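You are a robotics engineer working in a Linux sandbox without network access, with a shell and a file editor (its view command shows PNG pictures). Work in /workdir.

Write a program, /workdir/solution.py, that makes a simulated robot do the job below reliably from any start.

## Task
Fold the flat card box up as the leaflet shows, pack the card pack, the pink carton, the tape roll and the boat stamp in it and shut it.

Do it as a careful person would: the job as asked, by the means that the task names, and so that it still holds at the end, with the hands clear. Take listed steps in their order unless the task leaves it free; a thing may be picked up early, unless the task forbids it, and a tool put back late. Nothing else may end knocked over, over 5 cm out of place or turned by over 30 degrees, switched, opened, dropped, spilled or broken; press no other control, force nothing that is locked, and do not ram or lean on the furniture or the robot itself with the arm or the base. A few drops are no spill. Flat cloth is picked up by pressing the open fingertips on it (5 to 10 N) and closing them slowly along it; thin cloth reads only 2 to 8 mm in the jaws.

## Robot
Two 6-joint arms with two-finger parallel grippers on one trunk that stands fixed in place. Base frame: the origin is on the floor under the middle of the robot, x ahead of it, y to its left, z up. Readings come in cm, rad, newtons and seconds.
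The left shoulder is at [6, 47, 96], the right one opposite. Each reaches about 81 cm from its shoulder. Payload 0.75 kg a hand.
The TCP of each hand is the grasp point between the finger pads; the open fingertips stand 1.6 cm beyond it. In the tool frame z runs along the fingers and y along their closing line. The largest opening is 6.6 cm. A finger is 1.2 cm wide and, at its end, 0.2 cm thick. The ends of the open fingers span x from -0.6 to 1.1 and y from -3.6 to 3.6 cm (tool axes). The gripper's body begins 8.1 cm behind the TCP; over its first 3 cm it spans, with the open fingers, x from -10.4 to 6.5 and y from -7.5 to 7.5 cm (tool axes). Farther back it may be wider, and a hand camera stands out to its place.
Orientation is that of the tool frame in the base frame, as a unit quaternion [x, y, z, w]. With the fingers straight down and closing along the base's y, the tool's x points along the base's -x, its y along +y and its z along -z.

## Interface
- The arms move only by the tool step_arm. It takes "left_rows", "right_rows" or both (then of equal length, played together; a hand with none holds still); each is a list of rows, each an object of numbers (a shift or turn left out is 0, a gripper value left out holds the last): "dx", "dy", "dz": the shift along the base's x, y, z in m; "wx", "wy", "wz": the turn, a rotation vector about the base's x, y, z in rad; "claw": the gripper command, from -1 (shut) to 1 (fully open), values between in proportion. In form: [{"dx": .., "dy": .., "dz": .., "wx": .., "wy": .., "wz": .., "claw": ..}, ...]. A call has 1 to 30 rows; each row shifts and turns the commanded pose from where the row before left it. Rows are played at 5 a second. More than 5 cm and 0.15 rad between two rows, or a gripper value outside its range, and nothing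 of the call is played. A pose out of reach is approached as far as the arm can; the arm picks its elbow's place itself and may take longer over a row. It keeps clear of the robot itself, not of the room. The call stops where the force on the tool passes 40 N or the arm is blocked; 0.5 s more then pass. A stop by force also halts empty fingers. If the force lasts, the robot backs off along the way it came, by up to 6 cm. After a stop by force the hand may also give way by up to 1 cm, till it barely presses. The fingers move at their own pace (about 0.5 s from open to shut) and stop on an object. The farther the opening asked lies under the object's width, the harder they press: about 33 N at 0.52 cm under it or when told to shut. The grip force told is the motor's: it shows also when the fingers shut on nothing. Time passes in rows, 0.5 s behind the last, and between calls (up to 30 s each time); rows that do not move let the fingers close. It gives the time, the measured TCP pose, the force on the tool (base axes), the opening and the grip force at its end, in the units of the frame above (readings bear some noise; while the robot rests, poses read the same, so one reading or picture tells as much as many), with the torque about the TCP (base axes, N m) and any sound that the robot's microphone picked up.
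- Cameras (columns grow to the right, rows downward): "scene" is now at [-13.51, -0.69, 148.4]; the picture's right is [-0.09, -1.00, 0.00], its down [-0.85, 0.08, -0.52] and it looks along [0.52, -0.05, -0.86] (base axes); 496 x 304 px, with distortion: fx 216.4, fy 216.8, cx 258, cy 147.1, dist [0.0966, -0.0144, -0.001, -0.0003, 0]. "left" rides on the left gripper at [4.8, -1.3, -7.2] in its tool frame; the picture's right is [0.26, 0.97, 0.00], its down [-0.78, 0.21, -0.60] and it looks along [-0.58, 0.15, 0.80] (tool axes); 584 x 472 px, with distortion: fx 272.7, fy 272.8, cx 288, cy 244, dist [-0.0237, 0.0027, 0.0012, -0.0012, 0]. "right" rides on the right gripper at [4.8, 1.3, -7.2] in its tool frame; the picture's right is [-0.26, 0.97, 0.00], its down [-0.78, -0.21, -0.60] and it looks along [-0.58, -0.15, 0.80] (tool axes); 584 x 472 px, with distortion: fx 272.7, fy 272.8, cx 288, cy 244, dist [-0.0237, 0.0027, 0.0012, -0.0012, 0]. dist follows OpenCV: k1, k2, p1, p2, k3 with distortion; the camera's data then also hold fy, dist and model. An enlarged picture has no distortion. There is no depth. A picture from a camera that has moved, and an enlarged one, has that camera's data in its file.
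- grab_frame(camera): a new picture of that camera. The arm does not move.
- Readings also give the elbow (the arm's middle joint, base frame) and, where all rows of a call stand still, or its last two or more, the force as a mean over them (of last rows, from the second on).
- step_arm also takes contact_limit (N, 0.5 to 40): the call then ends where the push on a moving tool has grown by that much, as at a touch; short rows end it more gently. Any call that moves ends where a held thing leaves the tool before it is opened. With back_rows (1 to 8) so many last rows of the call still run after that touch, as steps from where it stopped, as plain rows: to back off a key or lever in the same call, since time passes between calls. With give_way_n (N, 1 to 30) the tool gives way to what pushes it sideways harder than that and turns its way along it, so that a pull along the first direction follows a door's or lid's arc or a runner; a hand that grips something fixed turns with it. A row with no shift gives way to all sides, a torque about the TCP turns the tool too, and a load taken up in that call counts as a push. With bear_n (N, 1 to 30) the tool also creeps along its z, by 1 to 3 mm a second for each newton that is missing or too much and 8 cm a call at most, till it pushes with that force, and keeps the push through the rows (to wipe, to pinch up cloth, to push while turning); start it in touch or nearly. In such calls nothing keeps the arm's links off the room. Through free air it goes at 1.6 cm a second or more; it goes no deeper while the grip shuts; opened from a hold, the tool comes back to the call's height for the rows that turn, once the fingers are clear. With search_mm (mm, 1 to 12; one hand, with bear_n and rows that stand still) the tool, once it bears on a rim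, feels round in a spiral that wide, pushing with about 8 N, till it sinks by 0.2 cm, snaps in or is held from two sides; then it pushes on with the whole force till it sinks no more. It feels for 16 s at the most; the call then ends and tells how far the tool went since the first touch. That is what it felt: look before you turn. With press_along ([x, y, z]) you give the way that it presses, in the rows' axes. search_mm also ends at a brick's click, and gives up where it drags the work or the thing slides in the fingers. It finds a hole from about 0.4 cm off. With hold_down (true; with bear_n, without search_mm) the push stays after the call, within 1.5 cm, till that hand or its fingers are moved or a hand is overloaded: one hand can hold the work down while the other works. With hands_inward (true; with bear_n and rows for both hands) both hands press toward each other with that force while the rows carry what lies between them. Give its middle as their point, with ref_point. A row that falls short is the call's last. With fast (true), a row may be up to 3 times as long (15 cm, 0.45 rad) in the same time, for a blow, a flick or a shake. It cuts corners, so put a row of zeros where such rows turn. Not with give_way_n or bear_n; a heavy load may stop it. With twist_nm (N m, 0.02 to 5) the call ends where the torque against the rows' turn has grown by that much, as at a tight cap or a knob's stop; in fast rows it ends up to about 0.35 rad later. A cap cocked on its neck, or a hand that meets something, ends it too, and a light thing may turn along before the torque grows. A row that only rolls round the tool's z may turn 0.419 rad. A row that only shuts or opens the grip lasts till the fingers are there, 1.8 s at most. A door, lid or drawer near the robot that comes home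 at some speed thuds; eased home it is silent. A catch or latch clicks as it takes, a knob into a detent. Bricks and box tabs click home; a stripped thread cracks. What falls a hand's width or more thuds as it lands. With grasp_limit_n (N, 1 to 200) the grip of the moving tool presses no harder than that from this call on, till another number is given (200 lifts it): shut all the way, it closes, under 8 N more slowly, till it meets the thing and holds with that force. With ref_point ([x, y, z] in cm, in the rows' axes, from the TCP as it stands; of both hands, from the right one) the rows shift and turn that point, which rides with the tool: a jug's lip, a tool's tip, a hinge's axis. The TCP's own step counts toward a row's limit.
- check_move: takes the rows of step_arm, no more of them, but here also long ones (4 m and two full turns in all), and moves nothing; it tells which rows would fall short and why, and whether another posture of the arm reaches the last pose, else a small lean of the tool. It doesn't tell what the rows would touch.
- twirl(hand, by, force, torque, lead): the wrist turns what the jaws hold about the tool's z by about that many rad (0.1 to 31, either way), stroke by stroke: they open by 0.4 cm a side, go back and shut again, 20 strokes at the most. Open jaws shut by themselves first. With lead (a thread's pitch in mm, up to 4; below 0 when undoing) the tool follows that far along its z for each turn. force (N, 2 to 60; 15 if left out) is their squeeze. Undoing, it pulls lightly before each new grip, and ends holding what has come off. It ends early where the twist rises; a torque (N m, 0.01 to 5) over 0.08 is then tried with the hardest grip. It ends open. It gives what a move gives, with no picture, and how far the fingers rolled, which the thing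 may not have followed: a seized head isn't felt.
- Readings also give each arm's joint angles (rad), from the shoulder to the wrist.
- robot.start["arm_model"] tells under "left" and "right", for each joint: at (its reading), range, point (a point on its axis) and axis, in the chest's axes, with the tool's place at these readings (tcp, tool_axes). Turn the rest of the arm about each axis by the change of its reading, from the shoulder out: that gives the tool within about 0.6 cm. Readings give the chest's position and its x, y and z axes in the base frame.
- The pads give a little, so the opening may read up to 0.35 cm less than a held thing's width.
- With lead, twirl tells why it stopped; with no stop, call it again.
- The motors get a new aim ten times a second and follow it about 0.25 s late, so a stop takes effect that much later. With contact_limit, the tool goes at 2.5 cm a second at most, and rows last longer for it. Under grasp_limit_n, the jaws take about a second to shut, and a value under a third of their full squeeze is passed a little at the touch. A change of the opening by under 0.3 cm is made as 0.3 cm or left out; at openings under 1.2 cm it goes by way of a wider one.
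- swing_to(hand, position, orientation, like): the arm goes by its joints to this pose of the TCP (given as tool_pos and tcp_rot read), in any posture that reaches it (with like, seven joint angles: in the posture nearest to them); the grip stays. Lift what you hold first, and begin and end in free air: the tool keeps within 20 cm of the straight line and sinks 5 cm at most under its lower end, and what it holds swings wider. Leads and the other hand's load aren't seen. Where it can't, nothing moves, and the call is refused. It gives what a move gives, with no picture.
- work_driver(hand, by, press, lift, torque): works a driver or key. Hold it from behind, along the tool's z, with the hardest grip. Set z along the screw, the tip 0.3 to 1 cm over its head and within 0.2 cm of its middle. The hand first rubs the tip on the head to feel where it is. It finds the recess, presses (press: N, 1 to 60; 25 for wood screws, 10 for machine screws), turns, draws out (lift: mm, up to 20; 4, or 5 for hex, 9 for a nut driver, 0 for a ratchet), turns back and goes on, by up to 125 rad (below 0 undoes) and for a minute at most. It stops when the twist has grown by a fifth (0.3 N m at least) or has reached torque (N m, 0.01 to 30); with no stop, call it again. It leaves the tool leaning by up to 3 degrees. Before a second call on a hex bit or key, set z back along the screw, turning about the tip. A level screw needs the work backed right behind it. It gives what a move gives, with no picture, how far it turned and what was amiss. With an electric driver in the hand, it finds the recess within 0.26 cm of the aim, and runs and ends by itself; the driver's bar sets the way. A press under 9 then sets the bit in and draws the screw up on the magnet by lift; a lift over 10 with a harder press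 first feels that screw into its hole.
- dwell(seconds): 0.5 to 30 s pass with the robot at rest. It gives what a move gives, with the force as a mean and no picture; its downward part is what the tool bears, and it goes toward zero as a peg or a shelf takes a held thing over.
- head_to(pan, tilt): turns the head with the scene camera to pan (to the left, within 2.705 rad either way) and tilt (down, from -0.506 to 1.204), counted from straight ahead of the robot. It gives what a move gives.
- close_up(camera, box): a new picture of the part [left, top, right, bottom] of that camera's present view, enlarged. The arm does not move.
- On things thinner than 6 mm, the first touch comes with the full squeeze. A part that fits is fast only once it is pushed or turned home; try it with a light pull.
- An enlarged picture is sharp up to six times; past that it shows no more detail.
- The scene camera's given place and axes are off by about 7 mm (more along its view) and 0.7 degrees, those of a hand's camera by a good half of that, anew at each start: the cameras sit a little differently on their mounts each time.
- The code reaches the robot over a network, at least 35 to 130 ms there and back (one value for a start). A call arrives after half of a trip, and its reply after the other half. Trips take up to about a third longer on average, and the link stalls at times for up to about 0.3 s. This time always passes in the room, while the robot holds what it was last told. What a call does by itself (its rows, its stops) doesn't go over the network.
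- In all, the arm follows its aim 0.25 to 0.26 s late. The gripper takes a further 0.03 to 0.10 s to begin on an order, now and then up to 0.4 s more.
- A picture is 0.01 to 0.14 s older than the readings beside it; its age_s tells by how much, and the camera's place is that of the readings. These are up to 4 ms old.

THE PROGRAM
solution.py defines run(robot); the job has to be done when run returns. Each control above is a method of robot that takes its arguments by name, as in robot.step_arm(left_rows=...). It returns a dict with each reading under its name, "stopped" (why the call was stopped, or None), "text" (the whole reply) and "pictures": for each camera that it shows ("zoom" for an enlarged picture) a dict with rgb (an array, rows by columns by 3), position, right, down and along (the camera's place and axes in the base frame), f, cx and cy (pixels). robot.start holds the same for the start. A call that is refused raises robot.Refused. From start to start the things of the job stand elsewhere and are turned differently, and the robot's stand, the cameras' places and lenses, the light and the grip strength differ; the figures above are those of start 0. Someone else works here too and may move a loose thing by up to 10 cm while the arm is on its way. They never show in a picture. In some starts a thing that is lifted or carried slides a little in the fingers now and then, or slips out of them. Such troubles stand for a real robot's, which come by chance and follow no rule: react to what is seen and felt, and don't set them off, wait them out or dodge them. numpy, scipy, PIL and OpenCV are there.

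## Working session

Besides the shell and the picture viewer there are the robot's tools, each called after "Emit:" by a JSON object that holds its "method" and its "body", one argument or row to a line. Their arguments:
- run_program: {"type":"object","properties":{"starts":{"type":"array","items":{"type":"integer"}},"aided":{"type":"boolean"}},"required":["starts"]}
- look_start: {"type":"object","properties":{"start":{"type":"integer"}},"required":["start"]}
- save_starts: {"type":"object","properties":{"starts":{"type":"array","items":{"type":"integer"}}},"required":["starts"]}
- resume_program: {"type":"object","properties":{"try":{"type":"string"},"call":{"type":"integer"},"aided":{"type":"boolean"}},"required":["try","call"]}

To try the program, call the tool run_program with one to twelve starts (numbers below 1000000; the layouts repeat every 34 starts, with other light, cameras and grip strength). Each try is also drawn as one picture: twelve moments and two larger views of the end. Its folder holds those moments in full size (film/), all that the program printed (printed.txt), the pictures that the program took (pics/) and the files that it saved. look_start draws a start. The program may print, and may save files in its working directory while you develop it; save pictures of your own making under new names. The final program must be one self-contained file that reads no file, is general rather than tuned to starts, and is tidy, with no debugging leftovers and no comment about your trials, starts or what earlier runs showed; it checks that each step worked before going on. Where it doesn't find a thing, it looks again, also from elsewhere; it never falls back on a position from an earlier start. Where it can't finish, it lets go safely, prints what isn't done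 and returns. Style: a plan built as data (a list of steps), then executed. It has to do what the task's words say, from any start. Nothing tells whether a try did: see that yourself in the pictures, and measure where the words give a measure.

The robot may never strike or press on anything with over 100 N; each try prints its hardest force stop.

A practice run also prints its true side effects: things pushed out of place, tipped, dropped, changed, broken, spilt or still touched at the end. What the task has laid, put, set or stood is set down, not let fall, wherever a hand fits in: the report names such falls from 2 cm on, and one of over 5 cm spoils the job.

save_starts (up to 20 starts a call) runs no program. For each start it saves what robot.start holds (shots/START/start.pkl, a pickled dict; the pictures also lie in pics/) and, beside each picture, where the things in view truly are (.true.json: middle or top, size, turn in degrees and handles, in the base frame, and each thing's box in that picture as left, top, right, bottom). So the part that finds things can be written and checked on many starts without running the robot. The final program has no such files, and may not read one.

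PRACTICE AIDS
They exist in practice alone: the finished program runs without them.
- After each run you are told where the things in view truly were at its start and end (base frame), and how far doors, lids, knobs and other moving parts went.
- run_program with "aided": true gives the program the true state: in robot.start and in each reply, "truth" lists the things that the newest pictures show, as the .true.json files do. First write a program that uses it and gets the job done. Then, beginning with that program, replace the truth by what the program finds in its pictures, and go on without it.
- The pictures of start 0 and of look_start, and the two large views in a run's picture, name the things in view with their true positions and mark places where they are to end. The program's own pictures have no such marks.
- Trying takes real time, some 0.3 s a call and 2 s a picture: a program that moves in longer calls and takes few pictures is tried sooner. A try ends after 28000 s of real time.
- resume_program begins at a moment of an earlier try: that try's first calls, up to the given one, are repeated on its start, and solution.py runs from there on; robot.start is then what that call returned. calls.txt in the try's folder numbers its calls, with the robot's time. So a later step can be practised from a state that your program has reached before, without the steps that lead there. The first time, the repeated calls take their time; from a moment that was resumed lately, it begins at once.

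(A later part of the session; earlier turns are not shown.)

```bash
cd /workdir; cat dev/steps.py
```

```text
# ---------------------------------------------------------------- the steps

def slide(bot, goal):
    """Both hands bear on the flat blank and draw it over the table; where the right one can't reach, the left one alone."""
    box = bot.box
    shift, spin = goal.middle - box.middle, wrapped(goal.yaw - box.yaw)
    states = [box.moved(box.middle + shift * t, box.yaw + spin * t) for t in np.linspace(0, 1, 28) ** 1.3]

    def way(hand, spot, roll, width=0.0):
        return [at(point, natural(hand, point, roll), width) for state in states for point in [state.point("floor", *spot, CARD / 2)]]
    ways = {bot.left: way(bot.left, (-2, 16), 0), bot.right: way(bot.right, (4, 0), 120)}
    if any(strain(bot.right, shifted(pose, UP * 2), Keep([]))[0] > 0.9 for pose in ways[bot.right]):
        ways = {bot.left: way(bot.left, (0, 6), 0, 6.0)}
    for hand, poses in ways.items():
        hover(hand, poses[0], box)
    confirm(bot)
    draw(bot, ways, 6)


def lead_wall(hand, way, box):
    hover(hand, way[0], box)
    confirm(hand.bot)
    alight(hand, way[0])
    seize(hand, way[1:3])
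    lead(hand, way[3:])
    rise(hand)


def carry(bot, goal):
    """One hand takes a raised wall and leads the box by it, all the way or as far as it easily can; a low wall is held up a little."""
    box, options = bot.box, []
    states, keep = passage(bot, box, goal.middle, goal.yaw), Keep([box], PANELS)
    held = {name: [box] + [state.folded({name: max(box.angles[name], 50)}) for state in states[1:]] for name in SIDES if box.angles[name] > 35}
    for count in range(len(states), 1, -1):
        undone = 0.7 * (len(states) - count) / (len(states) - 1)
        if any(option[0] < undone + 0.1 for option in options):
            break
        options += [(cost + crowding(swept, bot.other(hand).balls) + undone, hand, make(*setting))
                    for hand in bot.hands for name in held for make in [wall_stroke(name, -1, held[name][:count])]
                    for cost, setting, swept in rate(hand, make, skews(40), keep)[:1]]
    if not options:
        raise Trouble("there is no room to move the box")
    cost, hand, way = min(options, key=lambda option: option[0])
    log('   carry', hand.side, '%.2f' % cost, len(way) - 4, len(states))  # dbg
    lead_wall(hand, way, box)


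def pinned(hand, make, settings, keep, box, panel, spots, pin_keep=None):
    """Choose a stroke and a hold for the other hand, set the hold, and bring the hand to the stroke's start."""
    holder, hold = hand.bot.other(hand), pin_stroke(box, panel)
    cost, setting, spot = best_pair(rate(hand, make, settings, keep), rate(holder, hold, pin_settings(spots), pin_keep or Keep([box])))
    yield cost
    way, (spot,) = make(*setting), hold(*spot)
    hover(hand, way[0], box)
    hover(holder, spot, box)
    confirm(hand.bot)
    pin(holder, spot)
    alight(hand, way[0])
    return way


def start_side(bot, box):
    way = yield from pinned(bot.right, start_stroke(box), skews(30), Keep([box], PANELS), box, "floor", [(0, -2, 4), (0, 2, 5), (0.02, -6, 4)])
    lead(bot.right, way[1:])
    rise(bot.right)
    rise(bot.left)


def start_left_side(bot, box):
    """The left side stays pinned to the table while the rest is turned up by the right side.

    Turned higher, the lid would bear on its wing and bend the back wall up into the way of the back ears.
    """
    angle = box.angles["right side"]
    up = [hinged(box, "left side", a).folded({"right side": angle - a * 0.1}) for a in (0, 10, 20, 30, 38, 45, 51, 56, 49, 42, 34)]
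    down = [hinged(box, "left side", a) for a in (24, 12, 0)]
    way = yield from pinned(bot.right, wall_stroke("right side", -1.5, up + down), skews(40), Keep([box], PANELS), box, "left side",
                 [(0, -10.4, v) for v in (0, 4, -4)], Keep(up[:9:2], ("floor",)))
    seize(bot.right, way[1:3])
    lead(bot.right, way[3:2 + len(up)], 1.5)
    shot(bot)  # dbg
    rise(bot.left)
    lead(bot.right, way[2 + len(up):], 1.5)
    rise(bot.right)


def press_side(bot, box, side, name):
    hand = getattr(bot, side)
    sign = 1 if "left" in name else -1
    settings = [(abs(skew) / 100 + abs(last - 20) / 200 + abs(first - 25) / 200 + abs(along) / 100, (along, first, last, skew, flip))
                for along in (-3, 0, 3) for first in (15, 30) for last in (10, 25) for skew in range(-30, 31, 15) for flip in (1, -1)]
    way = yield from pinned(hand, press_stroke(box, name, 4.33), settings, Keep([box], PANELS), box, "floor",
                    [(0, sign * 3, v) for v in (-4, 0, 4)])
    out = box.hinge(name)[1]
    urge(hand, way[1:])
    bear(hand, 27, unit(-UP - 0.4 * out), 17)
    shot(bot)  # dbg
    p, R = hand.pose
    lead(hand, [(p + UP * z + out * x, R, 4.0) for x, z in ((1, 3), (3, 5), (3, 9))], 2.0, True)
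    rise(bot.other(hand))


def ear_spots(box, name):
    """Where to pin the box: across from the ear, or on the back wall if the ear has caught on that wall's edge."""
    u, v = (-1 if "right" in name else 1), (1 if "front" in name else -1)
    across = [(0, u * a, v * b) for a, b in ((4, 3), (0, 3), (4, -2))] + [(0.05, u * a, v * b) for a, b in ((5, 10), (0, 10), (5, 14))]
    if "back" in name and -24 < box.angles[name] < 40:
        return [(0, u * a, b) for a in (7, 4) for b in (8.5, 10)] + [(cost + 0.9, a, b) for cost, a, b in across]
    return across


EAR_SETTINGS = [(abs(skew) / 100 + abs(last) / 100, (skew, last, flip))
                for skew in range(-10, 41, 10) for last in (-10, 0, 10) for flip in (1, -1)]


def fold_ear(bot, box, side, name):
    hand = getattr(bot, side)
    way = yield from pinned(hand, ear_stroke(box, name), EAR_SETTINGS, Keep([box], (name, PANELS[name][0])), box, "floor", ear_spots(box, name))
    urge(hand, way[1:-4], 0.03)
    ease(hand)
    lead(hand, way[-4:-2])
    lead(hand, way[-2:], 1.5)
    rise(hand, 3)
    rise(bot.other(hand))


def square_side(bot, box, side, name):
    """Set a side upright again that has been drawn outward with its ears; leaning, it would turn them into the front wall's way."""
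    hand, make = getattr(bot, side), wall_stroke(name, 0, [box.folded({name: angle}) for angle in (box.angles[name], 88, 93, 90)])
    cost, setting, _ = best_pair(rate(hand, make, skews(40), Keep([box], PANELS)), [(0, None, bot.other(hand).balls)])
    yield cost
    lead_wall(hand, make(*setting), box)
    bot.done.add(name)


PUSH_SETTINGS = [(abs(skew - 20) / 100 + abs(first - 40) / 100, (4, first, skew, flip)) for first in (30, 40) for skew in (10, 20, 30) for flip in (1, -1)]
HOIST_SETTINGS = [(abs(skew - 30) / 200, (along, skew, flip)) for along in (0, -2) for skew in (25, 35, 45) for flip in (1, -1)]
ROLL_SETTINGS = [(abs(skew - 20) / 100 + last / 150, (4, last, skew, flip)) for last in (0, 15) for skew in (10, 20, 30) for flip in (1, -1)]
ROLL_SPOTS = [(abs(v) / 30 + abs(u) / 40, u, v) for u in (-3, 0) for v in (0, 2)]
CLICK_SETTINGS = [(abs(u + 4) / 30 + tilt / 200 + abs(np.sin(np.radians(spin))) / 5, (u, tilt, toward, spin))
                  for u in (-6, -5, -4, -3) for tilt in (10, 18, 26, 35) for toward in (150, 180, 210) for spin in range(0, 360, 30)]


def at_front(bot, box, make, settings):
    """The left hand pins the floor for a stroke of the right one at the front wall."""
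    return pinned(bot.right, make, settings, Keep([front_at(box, (0, 0, 0))], ("right front ear",)), box, "floor", ROLL_SPOTS)


def push_front(bot, box, stroke):
    way = yield from at_front(bot, box, stroke(box), PUSH_SETTINGS)
    urge(bot.right, way[1:-3], 0.04)
    ease(bot.right)
    lead(bot.right, way[-3:])
    rise(bot.right, 8, UP)
    rise(bot.left)


def hoist_front(bot, box):
    way = yield from at_front(bot, box, hoist_stroke(box), HOIST_SETTINGS)
    seize(bot.right, way[1:3])
    urge(bot.right, way[3:-4], 0.03)
    ease(bot.right)
    lead(bot.right, way[-4:])
    rise(bot.right, 3)
    rise(bot.left)


def pinch_wall(hand, way):
    """With the inner finger low down, shut the jaws on both plies of the front wall; tells whether they have them."""
    for _ in range(2):
        ease(hand)
        urge(hand, way[:1], 0.02)
        ease(hand)
        knead(hand, way[1:])
        if 0.55 < hand.opening < 1.15:
            return True
    return False


def lock_tabs(bot, box):
    """The left hand bears on the wall's top while the right one's jaws work the tabs to and fro over their slots."""
    left, right = bot.hands
    V = box.axes[:, 1]
    bear(right, 4, hold_down=True)
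    for _ in range(2):
        rise(left, 6, UP)
        rolled = Box(box.middle + V * ((right.pose[0] - box.middle) @ V + 6.38), box.axes, dict(box.angles, **dict.fromkeys(FRONT, 90)))
        press = click_stroke(rolled)
        spot, _ = press(*choose(left, press, CLICK_SETTINGS, Keep([rolled], PANELS)))
        log('   press', *CHOSE)  # dbg
        hover(left, spot, rolled, 3)
        pin(left, spot, 13)
        ease(right)
        p, R = right.pose
        for width in (1.25, 0, 2.2, 0, 1.6, 0):
            knead(right, [(p, R, width)], 3)
            if bot.clicks >= 2:
                return


def roll_front(bot, box):
    """The right hand rolls the wall and pinches its tabs over their slots; the left one presses them home."""
    left, right = bot.hands
    way = yield from at_front(bot, box, roll_stroke(box), ROLL_SETTINGS)
    urge(right, way[1:-3], 0.04)
    if pinch_wall(right, way[-3:]):
        lock_tabs(bot, box)
    rise(left, 6, UP)
    p, R = right.pose
    knead(right, [(p + UP * z, R, 2.5 if bot.clicks >= 2 else OPEN) for z in (0.3, 5)])
    rise(right, 3)


FLOOR_SPOTS = [(abs(v - 2) / 40, u, v) for u in (-3, 0, 3) for v in (-2, 0, 2, 4)]
LIFT_SETTINGS = [(abs(skew) / 100 + abs(along) / 50, (along, skew, flip)) for along in (-3, 0, 3) for skew in range(-45, 46, 15) for flip in (1, -1)]


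def bend_settings(name):
    if "wing" in name:
        sign = 1 if "right" in name else -1
        return [(abs(skew - 65) / 100 + abs(lid) / 100, (-1.7 * sign, skew * sign, flip, lid))
                for skew in (45, 55, 65, 75) for flip in (1, -1) for lid in (0, 20)]
    return [(abs(skew) / 200 + abs(lid) / 100, (along, skew, flip, lid))
            for along in (-3, 0, 3) for skew in range(-60, 61, 15) for flip in (1, -1) for lid in (0, -20)]


def in_air(bot, hand, box, make, settings):
    holder, hold = bot.other(hand), pin_stroke(box, "floor")
    cost, setting, spot = best_pair(rate(hand, make, settings, Keep([box], PANELS)), rate(holder, hold, pin_settings(FLOOR_SPOTS), Keep([box])))
    yield cost
    way = make(*setting)
    travel(hand, backed(way[0], 2), box)
    hover(holder, hold(*spot)[0], box)
    confirm(bot)
    pin(holder, hold(*spot)[0])
    settle(hand, way[0])
    knead(hand, way[1:-2])
    shot(bot)  # dbg
    lead(hand, way[-2:], 1.2)
    rise(hand, 3)
    rise(holder)


def raise_back(bot, box):
    """One hand tips the tray so that the other can take the lid's end."""
    slope = box.angles["back wall"] + 0.72 * box.angles["lid"]
    tilt = max(0, 38 - slope) * 0.55
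    tip = wall_stroke("front wall", 0, [tipped(box, tilt * share) for share in (0, 0.5, 1, 0.5, 0)])
    lift, keep = lift_stroke(box, np.clip(slope, 38, 60)), Keep([box], PANELS)
    cost, held, lifted = best_pair(rate(bot.right, tip, skews(40), keep), rate(bot.left, lift, LIFT_SETTINGS, keep))
    yield cost
    hold, way = tip(*held), lift(*lifted)
    travel(bot.left, backed(way[0], 2), box)
    hover(bot.right, hold[0], box)
    confirm(bot)
    settle(bot.left, way[0])
    alight(bot.right, hold[0])
    seize(bot.right, hold[1:3])
    urge(bot.right, hold[3:5], 0.04)
    shot(bot)  # dbg
    lead(bot.left, way[:2], 1.5)
    ease(bot.right)
    lead(bot.right, hold[5:7])
    seize(bot.left, way[2:3])
    knead(bot.left, way[3:-2], 1)
    lead(bot.left, way[-2:], 1.5)
    lead(bot.right, hold[7:])
    rise(bot.right)


def bend(bot, box, side, name, last):
    return in_air(bot, getattr(bot, side), box, bend_stroke(box, name, last), bend_settings(name))


def pinch_settings(name):
    if "wing" in name:
        sign = 1 if "right" in name else -1
        return [(abs(skew - 80) / 100, (-1.7 * sign, skew * sign, flip, 3.2, 0)) for skew in (60, 70, 80, 90) for flip in (1, -1)]
    return [(abs(skew) / 200 + (upright - 70) / 100, (along, skew, flip, 3.6, upright))
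            for along in (-3, 0, 3) for skew in range(-45, 46, 15) for flip in (1, -1) for upright in (70, 80, 90)]


def crease(bot, box, side, name):
    return in_air(bot, getattr(bot, side), box, pinch_stroke(box, name), pinch_settings(name))


LID_SETTINGS = [(abs(skew) / 100, (0, skew, flip)) for skew in range(-30, 31, 15) for flip in (1, -1)]
FENCE_SETTINGS = [(abs(lean - 45) / 100 + u / 30, (u, lean, flip)) for u in (0, 1.5) for lean in (25, 35, 45, 55) for flip in (1, -1)]
TUCK_SETTINGS = [(abs(skew) / 100 + abs(lean - 19) / 100, (0, lean, skew, flip)) for lean in (12, 19, 26) for skew in range(-30, 31, 15) for flip in (1, -1)]


def shut(bot, box):
    """The left hand brings the lid half over and backs the box; the right one holds it meanwhile, and then tucks the flap in."""
    left, right = bot.hands
    half, flat = box.folded(HALF_SHUT), Keep([box.folded({"back wall": 0, "lid": 0})], PANELS)
    swung = Keep([half.folded({"lid": lid}) for lid in (20, 45, 66)], PANELS)
    cost, pushed, fenced = best_pair(rate(left, lid_stroke(box), LID_SETTINGS, flat), rate(right, fence_stroke(box), FENCE_SETTINGS, swung))
    way, fence = lid_stroke(box)(*pushed), fence_stroke(box)(*fenced)
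    more, _, tucked = best_pair(rate(left, lambda: way[-1:], [(0, ())], flat), rate(right, tuck_stroke(half), TUCK_SETTINGS, Keep([half], PANELS)))
    yield max(cost, more)
    travel(left, way[0], box)
    hover(right, fence[0], box, 4)
    confirm(bot)
    settle(right, fence[0])
    settle(right, fence[1])
    settle(left, way[0])
    knead(left, way[1:-3], 1)
    half = glance(bot, half)
    urge(left, lid_stroke(half)(*pushed)[-3:], 0.03)
    rise(right, 5, -right.pose[1][:, 2])
    travel(right, tuck_stroke(half)(*tucked)[0], half)
    half = glance(bot, half)
    rear = left.pose[0] + left.pose[1] @ (0, pushed[-1] * left.opening / 2, TIP)
    play = (rear - half.point("back wall", 0, 10, -CARD / 2)) @ half.axes[:, 1]
    log('   play', play)  # dbg
    way = tuck_stroke(half, np.clip(0.7 * play + 0.2, 0, 1))(*tucked)
    settle(right, way[1])
    urge(right, way[2:-1], 0.05, 0.25)
    nudge(right, way[-1], 2)
    shot(bot)  # dbg
    for hand in (right, left):
        ease(hand)
        rise(hand)


LID_SPOTS = [(abs(u) / 30, u, 21.3) for u in (0, 3)]


def press_lid(bot, box):
    """The fingertips push the lid's front home."""
    box = box.folded({"back wall": 90, "lid": 90})
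    press = pin_stroke(box, "lid")
    spot, = press(*choose(bot.right, press, pin_settings(LID_SPOTS), Keep([box], PANELS)))
    yield 0
    spot = shifted((*spot[:2], 2.0), UP * CARD)
    hover(bot.right, spot, bot.box)
    confirm(bot)
    alight(bot.right, shifted(spot, UP * 2))
    bear(bot.right, 10)
    shot(bot)  # dbg
    bot.done.add("lid")
    rise(bot.right)


def drag(bot, hand, good, shift, spin=0.0, others=()):
    """Draw a thing over the table; the fingers keep off the other things, which ride on it, and off what juts over the table's edge."""
    make, among, settings = drag_stroke(hand, good, shift, spin), Keep([], goods=others), []
    for extra, setting in drag_settings(good, shift, spin):
        way = make(*setting)
        cramped = strain(hand, way[0], among)[0]
        tips = np.array([p + R @ (0, side * width / 2, TIP) for p, R, width in (way[0], way[-1]) for side in (1, -1)])
        if cramped < 1 and (tips @ bot.inward).min() > bot.edge + 1:
            settings.append((extra + cramped ** 2, setting))
    way = make(*choose(hand, make, settings, Keep([bot.box])))
    log('   drag', shift, spin, *CHOSE)  # dbg
    hover(hand, way[0], bot.box, 4)
    draw(bot, {hand: way}, 4)


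def set_down(hand, pose):
    """Lower a held thing till it is at the pose or rests on something, and open the jaws."""
    held = (*pose[:2], 0.0)
    lead(hand, [shifted(held, UP * 2.4)], 2.0, True)
    settle(hand, shifted(held, UP * 2.2))
    for height in (1.5, 0.8, 0.3, -0.1):
        lead(hand, [shifted(held, UP * height)])
        if hand.pose[0][2] - hand.aim[0][2] > 0.5:
            break
    ease(hand)
    knead(hand, [(*hand.pose, width) for width in (hand.opening - 0.2, hand.opening + 0.2, pose[2])], 3)


def free_from_wall(bot, name, hand, point):
    """What has fallen near a wall may lean on it. The fingertips come down inside that wall and draw toward the box's middle:
    either the thing comes off the wall, or the box comes off the thing.
    """
    box = bot.box
    u, v, _ = (point - box.middle) @ box.axes
    spot = box.point("floor", np.clip(u, -6, 6), np.clip(v, -3.3, 4))
    goal = fitted_in(bot, box.moved(2 * box.middle - spot, box.yaw))
    make = drag_stroke(hand, Good(name, spot, 0), goal.middle - box.middle, 0)
    settings = [(abs(more) / 100, (0, 0, 1.0, more, flip)) for more in (-4, 3, 10) for flip in range(0, 360, 45)]
    way = [shifted(pose, UP * 5) for pose in make(*choose(hand, make, settings, Keep([box], PANELS)))]
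    hover(hand, way[0], box, 3)
    draw(bot, {hand: way}, 4, 28)
    look(bot, [goal, box], ())
    note_room(bot)
    return bot.box


def pack(bot, box, name):
    """Put a thing at its place in the box; one that is out of easy reach is first drawn nearer."""
    yield 0
    if bot.slip and beyond_walls(box, bot.slip[1]) < 5:
        box = free_from_wall(bot, name, *bot.slip)
    keep = Keep([box], PANELS)
    for _ in range(3):
        good, bot.slip = find_good(bot, name), None
        options = [(cost, hand, setting) for hand in bot.hands
                   for cost, setting, _ in rate(hand, take_stroke(good, box), take_settings(good, box), keep)[:1]]
        hand = min(bot.hands, key=lambda hand: np.linalg.norm(hand.arm.shoulder - good.foot))
        toward = (hand.arm.shoulder - good.foot) * (1, 1, 0)
        far = np.linalg.norm(toward) - 57.5
        log('   options', [(round(c, 2), h.side, s) for c, h, s in options], far)  # dbg
        if far < 2 or any(cost < 0.7 for cost, _, _ in options):
            break
        drag(bot, hand, good, unit(toward) * far)
    if not options:
        raise Trouble(f"there is no room to take the {name}")
    _, hand, setting = min(options, key=lambda option: option[0])
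    travel(hand, take_stroke(good, box)(*setting)[0], box)
    good = seen_again(hand, good)
    way = take_stroke(good, box)(*setting)
    alight(hand, way[1])
    knead(hand, [(*way[1][:2], 0.0)], 3)
    if abs(hand.opening - good.width(setting[0])) > 0.5:
        raise Trouble(f"the {name} isn't in the jaws")
    over = [(*pose[:2], 0.0) for pose in way[2:-2]]
    try:
        lead(hand, over, 2.0, True)
    except Trouble:
        bot.fallen.add(name)
        bot.done.discard(name)
        bot.slip = hand, hand.pose[0]
        raise
    try:
        confirm(bot)
    except Trouble:
        lead(hand, over[::-1], 2.0, True)
        set_down(hand, way[1])
        raise
    set_down(hand, way[-2])
    lead(hand, way[-1:], 1.5, True)
    bot.done.add(name)


def packed(bot, name):
    """Whether a thing that has been put into the box is seen to lie there as it should."""
    return name in bot.done and stowed(bot.box, find_good(bot, name))


def straighten(bot, box):
    """Take again what has been pushed out of place in the box."""
    yield 0
    for name in GOODS:
        if not packed(bot, name):
            list(pack(bot, box, name))


def board_turned(bot):
    return wrapped(bot.board.yaw - bot.board_home.yaw, 180)


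def move_board(bot, place):
    """The right hand draws the board to a place, with its fingertips between the goods."""
    park(bot)
    find_board(bot)
    others = [find_good(bot, name) for name in GOODS if name not in bot.done]
    drag(bot, bot.right, bot.board, place - bot.board.foot, -board_turned(bot), others)
    park(bot)
    find_board(bot)
    note_room(bot)


def gap_to_board(board, dots, place=None):
    """How far points keep from the board, or from the board at another place, seen from above; below zero some are over it."""
    local = (dots - (board.foot if place is None else place)) @ about(UP, board.yaw)
    beyond = np.abs(local[:, :2]) - np.array(board.size[:2]) / 2
    return (np.linalg.norm(np.maximum(beyond, 0), axis=1) + np.minimum(beyond.max(1), 0)).min()


def board_reach(bot, place):
    return np.linalg.norm((place - bot.right.arm.shoulder)[:2])


def board_place(bot, dots, room, cost):
    """Of the places to which the board can be drawn, the cheapest; to have less than this room from the points costs much."""
    board, standing, along = bot.board, bot.box.dots(), cross(bot.inward, UP)
    to_wall = max(0, bot.wall - 1.5 - (board.dots() @ along).max())
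    least = min(1, gap_to_board(board, standing) - 0.1)
    places = [place for place in grid(board.foot, 20, 1.0, TABLE).reshape(-1, 3)
              if place @ bot.inward - bot.edge > 6 and (place - board.foot) @ along <= to_wall and board_reach(bot, place) < 65
              and all(gap_to_board(board, standing, board.foot + (place - board.foot) * t) > least for t in (0.25, 0.5, 0.75, 1))]
    if not places:
        raise Trouble("there is no room for the board")
    return min(places, key=lambda place: cost(place) + 8 * max(0, room - gap_to_board(board, dots, place)))


def clear_place(bot):
    return board_place(bot, swept(bot), 4, lambda place: np.linalg.norm(place - bot.board.foot))


def clear_board(bot, _):
    yield 0
    find_board(bot)
    move_board(bot, clear_place(bot))
    bot.done.add("board")


def board_is_clear(bot):
    dots = swept(bot)
    gap = gap_to_board(bot.board, dots)
    return gap > 3 or gap > gap_to_board(bot.board, dots, clear_place(bot)) - (2.5 if "board" in bot.done else 1)


def near_place(bot):
    return board_place(bot, bot.box.dots(), 1.5, lambda place: max(52, board_reach(bot, place)) + 0.2 * np.linalg.norm(place - bot.board.foot))


def fetch_board(bot, _):
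    yield 0
    find_board(bot)
    move_board(bot, near_place(bot))


def board_is_near(bot):
    return board_reach(bot, bot.board.foot) < board_reach(bot, near_place(bot)) + 3


def shove(bot, box):
    """The right hand pushes the shut box back, off the board's own place."""
    if not lid_down(bot, 20):
        raise Trouble("the box isn't shut")
    V = box.axes[:, 1]
    far = next((far for far in range(24) if gap_to_board(bot.board_home, box.dots() + V * far) > 2), 24)

    def make(*setting):
        first, touch = fence_stroke(box)(*setting)
        return [first] + [shifted(touch, V * by) for by in np.linspace(0, far + 0.5, 5)] + [shifted(first, V * far)]
    way = make(*choose(bot.right, make, FENCE_SETTINGS, Keep([])))
    yield 0
    hover(bot.right, way[0], box, 4)
    confirm(bot)
    settle(bot.right, way[0])
    lead(bot.right, way[1:])
    bot.box = box.moved(box.middle + V * far, box.yaw)
    rise(bot.right)


def return_board(bot, _):
    """The board turns only while it is drawn along; if it is at its place but askew, it is first drawn off again."""
    yield 0
    home = bot.board_home.foot
    if np.linalg.norm(bot.board.foot - home) < 2:
        move_board(bot, board_place(bot, bot.box.dots(), 1.5, lambda place: abs(np.linalg.norm(place - home) - 9) + board_reach(bot, place) / 10))
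    move_board(bot, home)


def board_is_home(bot):
    return np.linalg.norm(bot.board.foot - bot.board_home.foot) < 2 and abs(board_turned(bot)) < 15
```

```bash
cd /workdir; cat dev/main.py dev/looks.py dev/room.py
```

```text
# ---------------------------------------------------------------- the plan

# Where the box stands for a step: its middle's distance from the table's edge and along it, and its yaw from the edge.
Station = namedtuple("Station", "inset along yaw play")
EAR_OVER_EDGE = Station(7.8, 19.0, -7, 1.0)
SIDES_ON_TABLE = Station(12.0, 19.5, -5, 2.0)
SQUARE = Station(15.5, 21.0, -10, 2.0)
ASKEW = Station(19.0, 19.0, 86, 2.0)
FRONT_OVER_EDGE = Station(10.5, 23.5, 23, 1.5)
FACING = Station(11.5, 23.3, 28, 2.5)

NEAR_BY = [(a, b, c) for a in (-2, 2) for b in (-4, 0, 4) for c in (-12, 0, 12)]

# `shapes` are the angles that a step may leave, the wanted ones first; `check` tells whether it has worked.
Step = namedtuple("Step", "what station action arguments shapes loose check")
SIDES, LID = ("right side", "left side"), ("back wall", "lid")
SPRUNG = [dict(zip(FRONT, angles)) for angles in ((50, 42, 62), (48, 48, 5))]
HEMMED = [dict(zip(FRONT, angles)) for angles in ((1, 52, 3), (20, 20, 1))]
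SHUT = [dict(zip(LID + ("lid flap",), angles)) for angles in ((88, 89, 89), (77, 54, 70), (46, 45, 60), (46, 20, 55))]


def reached(**least):
    return lambda bot: all(bot.box.angles[name.replace("_", " ")] > angle for name, angle in least.items())


def folding(what, station, action, side, name, rest, least, loose, *more):
    return Step(f"{what} the {name}", station, action, (side, name, *more), [{name: rest}], loose + (name,), reached(**{name: least}))


def standing(side):
    name, ears = side + " side", (side + " front ear", side + " back ear")
    return Step("stand up the " + name, SQUARE, press_side, (side, name), [{name: 86, **dict.fromkeys(ears, -36)}], SIDES + ears, reached(**{name: 76}))


def packing(name):
    return Step(f"pack the {name}", FACING, pack, (name,), [{}], (), lambda bot: packed(bot, name))


def lid_down(bot, short):
    back, lid = (bot.box.angles[name] for name in LID)
    return back > 86 - short / 2 and back + lid > 180 - short


PLAN = [
    Step("draw the board with the goods out of the way", None, clear_board, (), [{}], (), board_is_clear),
    Step("lift the right side", EAR_OVER_EDGE, start_side, (), [{"right side": 50}], SIDES[:1], reached(right_side=35)),
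    Step("lift the left side", SIDES_ON_TABLE, start_left_side, (), [{"left side": 25}], SIDES, reached(left_side=13)),
    *map(standing, ("right", "left")),
    folding("fold in", SQUARE, fold_ear, "right", "right front ear", 90, 72, SIDES),
    folding("fold in", SQUARE, fold_ear, "left", "left back ear", 90, 72, SIDES),
    folding("fold in", ASKEW, fold_ear, "right", "left front ear", 90, 72, SIDES),
    folding("fold in", ASKEW, fold_ear, "left", "right back ear", 90, 72, SIDES),
    Step("square up the left side", ASKEW, square_side, ("right", "left side"), [{"left side": 88}], SIDES,
         lambda bot: bot.box.angles["left side"] > (70 if "left side" in bot.done else 83)),
    Step("crease the front wall's top", FRONT_OVER_EDGE, push_front, (hem_stroke,), HEMMED, FRONT, lambda bot: sum(bot.box.angles[name] for name in FRONT) > 40),
    Step("lift the front wall", FRONT_OVER_EDGE, hoist_front, (), [{"front wall": 25}], FRONT, reached(front_wall=14)),
    Step("stand up the front wall", FRONT_OVER_EDGE, push_front, (stand_stroke,), [{"front wall": 44}], FRONT, reached(front_wall=33)),
    Step("roll the front wall and lock its tabs", FRONT_OVER_EDGE, roll_front, (), [ROLLED] + SPRUNG,
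         ("front wall", "inner wall") + SIDES, lambda bot: bot.clicks >= 2 and bot.box.angles["front wall"] > 70),
    Step("raise the back wall", FACING, raise_back, (), [{"back wall": 29, "lid": 19}], LID, reached(back_wall=18)),
    folding("bend", FACING, bend, "left", "left lid wing", 68, 50, LID, 130),
    folding("bend", FACING, bend, "left", "right lid wing", 68, 50, LID, 130),
    folding("crease", FACING, crease, "left", "left lid wing", 92, 82, LID),
    folding("crease", FACING, crease, "left", "right lid wing", 92, 82, LID),
    folding("bend", FACING, bend, "left", "lid flap", 58, 45, LID, 120),
    Step("draw the board with the goods nearer", FACING, fetch_board, (), [{}], (), board_is_near),
    *map(packing, GOODS),
    Step("set the goods clear of the lid", FACING, straighten, (), [{}], (), lambda bot: all(packed(bot, name) for name in GOODS)),
    Step("shut the lid", FACING, shut, (), SHUT, LID + ("lid flap",), lambda bot: lid_down(bot, 20)),
    Step("press the lid home", None, press_lid, (), [{"back wall": 90, "lid": 90}], LID, lambda bot: "lid" in bot.done and lid_down(bot, 6)),
]
TIDYING = [
    Step("push the box off the board's place", None, shove, (), [{}], (), lambda bot: gap_to_board(bot.board_home, bot.box.dots()) > 0.8),
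    Step("put the board back", None, return_board, (), [{}], (), board_is_home),
]


def stood(bot, box, inset, along, yaw):
    """The box at a place and yaw that are reckoned from the table's edge."""
    edge = cross(bot.inward, UP)
    middle = bot.inward * (bot.edge + inset) + edge * along + UP * (TABLE + CARD / 2)
    return box.moved(middle, np.degrees(np.arctan2(edge[1], edge[0])) + yaw)


def swept(bot):
    """Points that the box will cover at its stations, and as it is turned from one to the next."""
    box, dots = bot.box, []
    for step in PLAN:
        if step.station:
            goal = stood(bot, box, *step.station[:3])
            spin = wrapped(goal.yaw - box.yaw)
            dots += [box.moved(box.middle + (goal.middle - box.middle) * t, box.yaw + spin * t).dots()
                     for t in np.linspace(0, 1, int(abs(spin) / 10) + 2)[1:]]
            box = goal
        box = box.folded(step.shapes[0])
    return np.unique(np.round(np.vstack(dots) * (2, 2, 0)), axis=0) / 2


def effort(bot, step, box):
    """What a step would cost with the box standing so."""
    try:
        return next(step.action(bot, box, *step.arguments))
    except Trouble:
        return np.inf


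def best_stand(bot, step):
    """The box at the step's station, or near it where the hands have more room; and what the step costs there."""
    inset, along, yaw, _ = step.station
    best, least = None, (np.inf, np.inf)
    for far, more in ((0, [(0, 0, 0)]), (0.1, np.r_[np.diag((2, 2.5, 10)), -np.diag((2, 2.5, 10))]), (0.2, NEAR_BY)):
        if least[0] < far + 0.45:
            break
        for a, b, c in more:
            box = fitted_in(bot, stood(bot, bot.box, inset + a * (step.station is not EAR_OVER_EDGE), along + b, yaw + c))
            cost = effort(bot, step, box)
            if best is None or cost + far < least[0]:
                best, least = box, (cost + far, cost)
    return best, least[1]


def bring(bot, step):
    """Move the box to where the step can be done."""
    for _ in range(7):
        box, (goal, cost) = bot.box, best_stand(bot, step)
        off = max(np.linalg.norm(goal.middle - box.middle), abs(wrapped(goal.yaw - box.yaw)) / 4)
        if off < 0.7 or off < step.station.play and effort(bot, step, box) < max(0.6, cost + 0.2):
            return
        log('  bring', goal.middle[:2], round(goal.yaw), 'cost %.2f' % cost)  # dbg
        attempt(bot, carry if max(box.angles[name] for name in SIDES) > 35 else slide, goal)
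        look(bot, [goal, box], SIDES + tuple(name for name in step.loose if "ear" in name))
        note_room(bot)


def work(bot, step):
    """An action first yields what it will cost, and then goes on to do its work."""
    list(step.action(bot, bot.box, *step.arguments))


def attempt(bot, action, *arguments):
    """Do something; if it goes wrong, get the hands clear and say what happened."""
    try:
        action(bot, *arguments)
    except (Trouble, bot.robot.Refused) as trouble:
        print(f"Letting go: {trouble}.")
        log('  TROUBLE', trouble)  # dbg
        let_go(bot)
        return False
    return True


def perform(bot, step, tries=6):
    for _ in range(tries):
        if step.check(bot):
            return
        log('STEP', step.what, bot.n)  # dbg
        if step.station:
            bring(bot, step)
        attempt(bot, work, step)
        look(bot, [bot.box.folded(shape) for shape in step.shapes] + [bot.box] * any(step.shapes), step.loose)
    if not step.check(bot):
        raise Trouble(f"every try to {step.what} has failed")


def carry_out(bot, steps):
    """Go through the steps in their order; returns those that are left undone."""
    for count, step in enumerate(steps):
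        if not attempt(bot, perform, step):
            return steps[count:]
    return []


def run(robot):
    bot = Bot(robot)
    undone = carry_out(bot, PLAN) + carry_out(bot, TIDYING) if any(attempt(bot, survey) for _ in range(3)) else PLAN
    print("Not done: " + "; ".join(step.what for step in undone) if undone else "The box is folded, packed and shut.")


# ---------------------------------------------------------------- looking

HEAD_POSES = [(0.12, 0.97), (0.5, 0.9), (-0.3, 0.9), (0.12, 0.7)]
SEEN = 0.5                  # a fit of the box counts from this agreement on


def scene(bot, points=None, margin=0.0):
    """The scene camera's view with the arms left out; enlarged, if points are given, to these and a margin (cm)."""
    if points is None:
        picture = bot.call("grab_frame", camera="scene")["pictures"]["scene"]
    else:
        pixels, size = bot.wide.project(points), np.array(bot.wide.clear.shape[::-1])
        margin *= bot.wide.f / np.linalg.norm(points.mean(0) - bot.wide.position)
        corners = np.clip(pixels.min(0) - margin, 0, size - 30), np.clip(pixels.max(0) + margin, 30, size)
        picture = bot.call("close_up", camera="scene", box=[int(c) for c in np.concatenate(corners)])["pictures"]["zoom"]
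    view = View(picture)
    view.position, view.axes = view.position + bot.scene_shift, bot.scene_turn @ view.axes
    for hand in bot.hands:
        view.hide_spheres(hand.balls)
    if points is None:
        bot.wide = view
    return view


def hide_box(view, box):
    for name in PANELS:
        R, t = box.place(name)
        view.hide(PANELS[name][3] @ R.T + t, int(1.2 * view.f / np.linalg.norm(box.middle - view.position)) + 1)
    return view


def note_room(bot):
    """Note the table's edge, the wall at its end and all that is not the box."""
    view = hide_box(scene(bot), bot.box)
    if not bot.board_home:
        bot.inward, bot.edge = table_edge(view)
        bot.wall = table_end(view, bot.inward, bot.edge)
    bot.things = np.vstack([clutter(view, bot.inward, bot.edge), bot.board.dots() if bot.board else NOWHERE])


def find_blank(bot):
    for pan, tilt in HEAD_POSES:
        bot.call("head_to", pan=pan, tilt=tilt)
        bot.scene_shift, bot.scene_turn = np.zeros(3), np.eye(3)
        box = search_box(scene(bot), Box(WORK + UP * CARD / 2, np.eye(3)), 30, range(0, 360, 4))
        view = scene(bot, box.dots(), 5)
        box = refine([view], box, (), (12, 8, 5, 3, 3))
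        log('   blank', box.middle, box.yaw, agreement([view], box))  # dbg
        if agreement([view], box) > 0.45:
            return box
    raise Trouble("the flat box is nowhere to be seen")


def survey(bot):
    """Find the blank, and learn from pictures of it how the arms and the cameras truly stand."""
    park(bot)
    first = bot.box = find_blank(bot)
    note_room(bot)
    shots = []
    for hand in bot.hands:
        for pose in viewpoints(hand, first, 8):
            with suppress(Trouble):
                travel(hand, pose, first)
                shots.append(Shot(hand))
        park(bot)
    view = scene(bot, first.dots(), 5)
    box, agreeing = fit_hands(bot.hands, shots, first)
    keep_data('shots', [(s.hand.side, s.picture, s.reading, s.opening, s.other) for s in shots], first)  # dbg
    if agreeing < 5 or agreement([view], first) < 0.45:
        raise Trouble("the pictures of the flat box don't agree")
    position, axes = view.position, view.axes
    fit_camera(view, box, (30, 20, 12, 6, 4, 3, 3), (0.9, 0.015))
    if agreement([view], box) < SEEN:
        raise Trouble("the scene camera doesn't bear the hands' cameras out")
    bot.box, bot.scene_shift, bot.scene_turn = box, view.position - position, view.axes @ axes.T
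    note_room(bot)
    bot.board_home = find_board(bot)


def views_of(bot, boxes, margin):
    return [scene(bot, np.vstack([box.dots() for box in boxes]), margin)] + [Shot(hand).view() for hand in bot.hands]


def look(bot, guesses, loose):
    """Find the box anew. The first guess is what is expected; the loose creases may have changed."""
    if bot.clicks >= 2 and "front wall" not in loose:
        guesses, loose = [guess.folded(ROLLED) for guess in guesses], [name for name in loose if name not in ROLLED]
    if not attempt(bot, park):
        park(bot)
    starts = guesses
    for margin in (3, 8, 12, 12):
        views = views_of(bot, starts, margin)
        box = fit_box(views, starts, loose)
        note_look(bot, views, starts, loose, box)  # dbg
        if agreement(views, box) <= SEEN:
            wide = scene(bot)
            starts = [search_box(wide, guess, 18, range(-90, 91, 4)) for guess in guesses + [guesses[0].folded(box.angles)]]
        elif min(np.linalg.norm(box.middle - start.middle) for start in starts) > margin:
            starts = [guess.moved(box.middle, box.yaw) for guess in guesses] + [box]
        else:
            bot.box = box.folded(ROLLED) if bot.clicks >= 2 and box.angles["front wall"] > 70 else box
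            return
    raise Trouble("the box is not to be made out")


def glance(bot, guess):
    """The half-shut box as it shows past the hands that are at work on it."""
    views, loose = views_of(bot, [guess], 3), ("back wall", "lid", "lid flap")
    box = fit_box(views, [guess], loose)
    note_look(bot, views, [guess], loose, box)  # dbg
    if agreement(views, box) < 0.42 or np.linalg.norm(box.middle - guess.middle) > 2:
        raise Trouble("the box has moved")
    if box.angles["back wall"] < 76 or not 142 < box.angles["back wall"] + box.angles["lid"] < 166:
        raise Trouble("the lid isn't half shut")
    return box


def confirm(bot):
    """With the hands on their way: is the box still where it was seen?"""
    views = views_of(bot, [bot.box], 3)
    log('   confirm %.2f' % agreement(views, bot.box))  # dbg
    if agreement(views, bot.box) < 0.42:
        raise Trouble("the box has moved")


def find_board(bot):
    view = hide_box(scene(bot), bot.box)
    if bot.board:
        score, board = search_board(view, bot.board.foot, 22, bot.board.yaw + np.arange(-44, 45, 2))
    else:
        score, board = search_board(view, WORK + (15, -10, 0), 30, np.arange(0, 180, 2))
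    log('   board %.2f' % score, board.foot, board.yaw)  # dbg
    if score < 0.3:
        raise Trouble("the board with the goods is not to be seen")
    bot.board = board
    return board


def find_good(bot, name):
    """Look for a thing about the board and the box, where it should be first; then from above with the hands' cameras."""
    park(bot)
    board, best = find_board(bot), (-np.inf,)
    faces = [face for thing, face in PRINTS if thing == name and (face == "top" or name in bot.fallen)]
    places = [(bot.right, board.foot), (bot.left, bot.box.middle)][::-1 if name in bot.done else 1]
    for hand, around in [(None, around) for _, around in places] + places:
        if hand:
            above = np.r_[around[:2], TABLE + 20] + 8 * unit((hand.arm.shoulder - around) * (1, 1, 0))
            travel(hand, (above, natural(hand, above), OPEN), bot.box)
        view = Shot(hand).view() if hand else scene(bot, around[None], 23)
        best = max(best, *(search_good(bot, view, name, face, around) for face in faces), key=lambda found: found[0])
        note_good(bot, view, *best)  # dbg
        park(bot)
        if best[0] > 0.78:
            return best[1]
    if best[0] < (0.76 if name in bot.fallen - bot.done else 0.6):
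        raise Trouble(f"the {name} is nowhere to be seen")
    return best[1]


def seen_again(hand, good):
    """A thing as it shows now, with the hand above it, near where it is thought to be."""
    views = Shot(hand).view(5), scene(hand.bot, good.foot[None], 8)
    sightings = [sighted(view, good) for view in views]
    for view, (score, seen) in zip(views, sightings): note_good(hand.bot, view, score, seen)  # dbg
    score, seen = max(sightings, key=lambda sighting: sighting[0])
    if score < 0.55 or np.abs(seen.foot - good.foot).max() > 1.3:
        raise Trouble(f"the {good.name} isn't where it should be")
    return seen


# ---------------------------------------------------------------- the table and what else is on it

def table_edge(view):
    """The table's front edge: the direction into the table, and how far along it the edge lies."""
    tone = np.float32(np.clip(view.rgb.sum(2) / view.table.sum() * 1.3, 0, 1) * np.clip(1.4 - 4 * np.abs(view.warm), 0, 1))
    offsets, best = np.arange(0, 36, 0.1), (-np.inf,)
    for degrees in np.arange(33, 57, 0.5):
        inward = heading(degrees)
        points = offsets[:, None, None] * inward + np.arange(10, 60, 0.5)[:, None] * cross(inward, UP) + UP * TABLE
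        pixels = view.project(points)
        shown, tones = open_to(view, points) & (pick(view.warm, pixels) < 0.6), pick(tone, pixels)
        steps = (np.maximum(0, tones[8:] - tones[:-8]) * shown[8:]).sum(1)
        if steps.max() > best[0]:
            best = steps.max(), inward, offsets[steps.argmax() + 4]
    if best[0] < 5:
        raise Trouble("the table's edge is not to be seen")
    return best[1:]


def table_end(view, inward, edge):
    """How far along its edge the table ends at the room's wall, which is brighter than the shaded end of the top."""
    alongs = np.arange(45, 100, 0.25)
    points = (edge + np.arange(2, 40))[:, None, None] * inward + alongs[:, None] * cross(inward, UP) + UP * TABLE
    shade = pick(view.shade, view.project(points))
    steps = np.percentile(shade[:, 12:] - shade[:, :-12], 30, axis=0)
    log('   wall', alongs[steps.argmax()], steps.max())  # dbg
    return alongs[steps.argmax()]


def clutter(view, inward, edge):
    """Points of what lies on the table. The leaflet, large and white, is taken to rise from its rim."""
    cells = grid((55, 15), 50, 0.5, TABLE + 0.9)
    rgb, warm = (pick(image, view.project(cells)) for image in (view.rgb, view.warm))
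    shown = open_to(view, cells) & (cells @ inward > edge + 1)
    near = np.linalg.norm(cells[..., :2] - (35, 10), axis=2) < 48
    table = np.percentile(rgb[shown & near & (np.abs(warm) < 0.3)], 60, axis=0)
    white = np.uint8(shown & (rgb > np.minimum(1.3 * table, 245)).all(2))
    coloured = np.uint8(shown & (np.abs(warm) > 0.5) & (rgb.max(2) > 0.6 * table.max()))
    tall = np.zeros_like(white)
    for outline in cv2.findContours(cv2.morphologyEx(white, cv2.MORPH_CLOSE, np.ones((3, 3))), cv2.RETR_EXTERNAL, cv2.CHAIN_APPROX_SIMPLE)[0]:
        if cv2.contourArea(outline) > 400:
            cv2.fillConvexPoly(tall, cv2.convexHull(outline), 1)
    rise = np.minimum(0.35 * cv2.distanceTransform(tall, cv2.DIST_L2, 3), 20)[..., None]
    points = cells + (view.position - cells) * rise / (view.position[2] - TABLE)
    taken = (tall | cv2.morphologyEx(coloured | white, cv2.MORPH_OPEN, np.ones((4, 4)))) > 0
    return np.vstack([points[::3, ::3][(taken & near)[::3, ::3]], NOWHERE])
```

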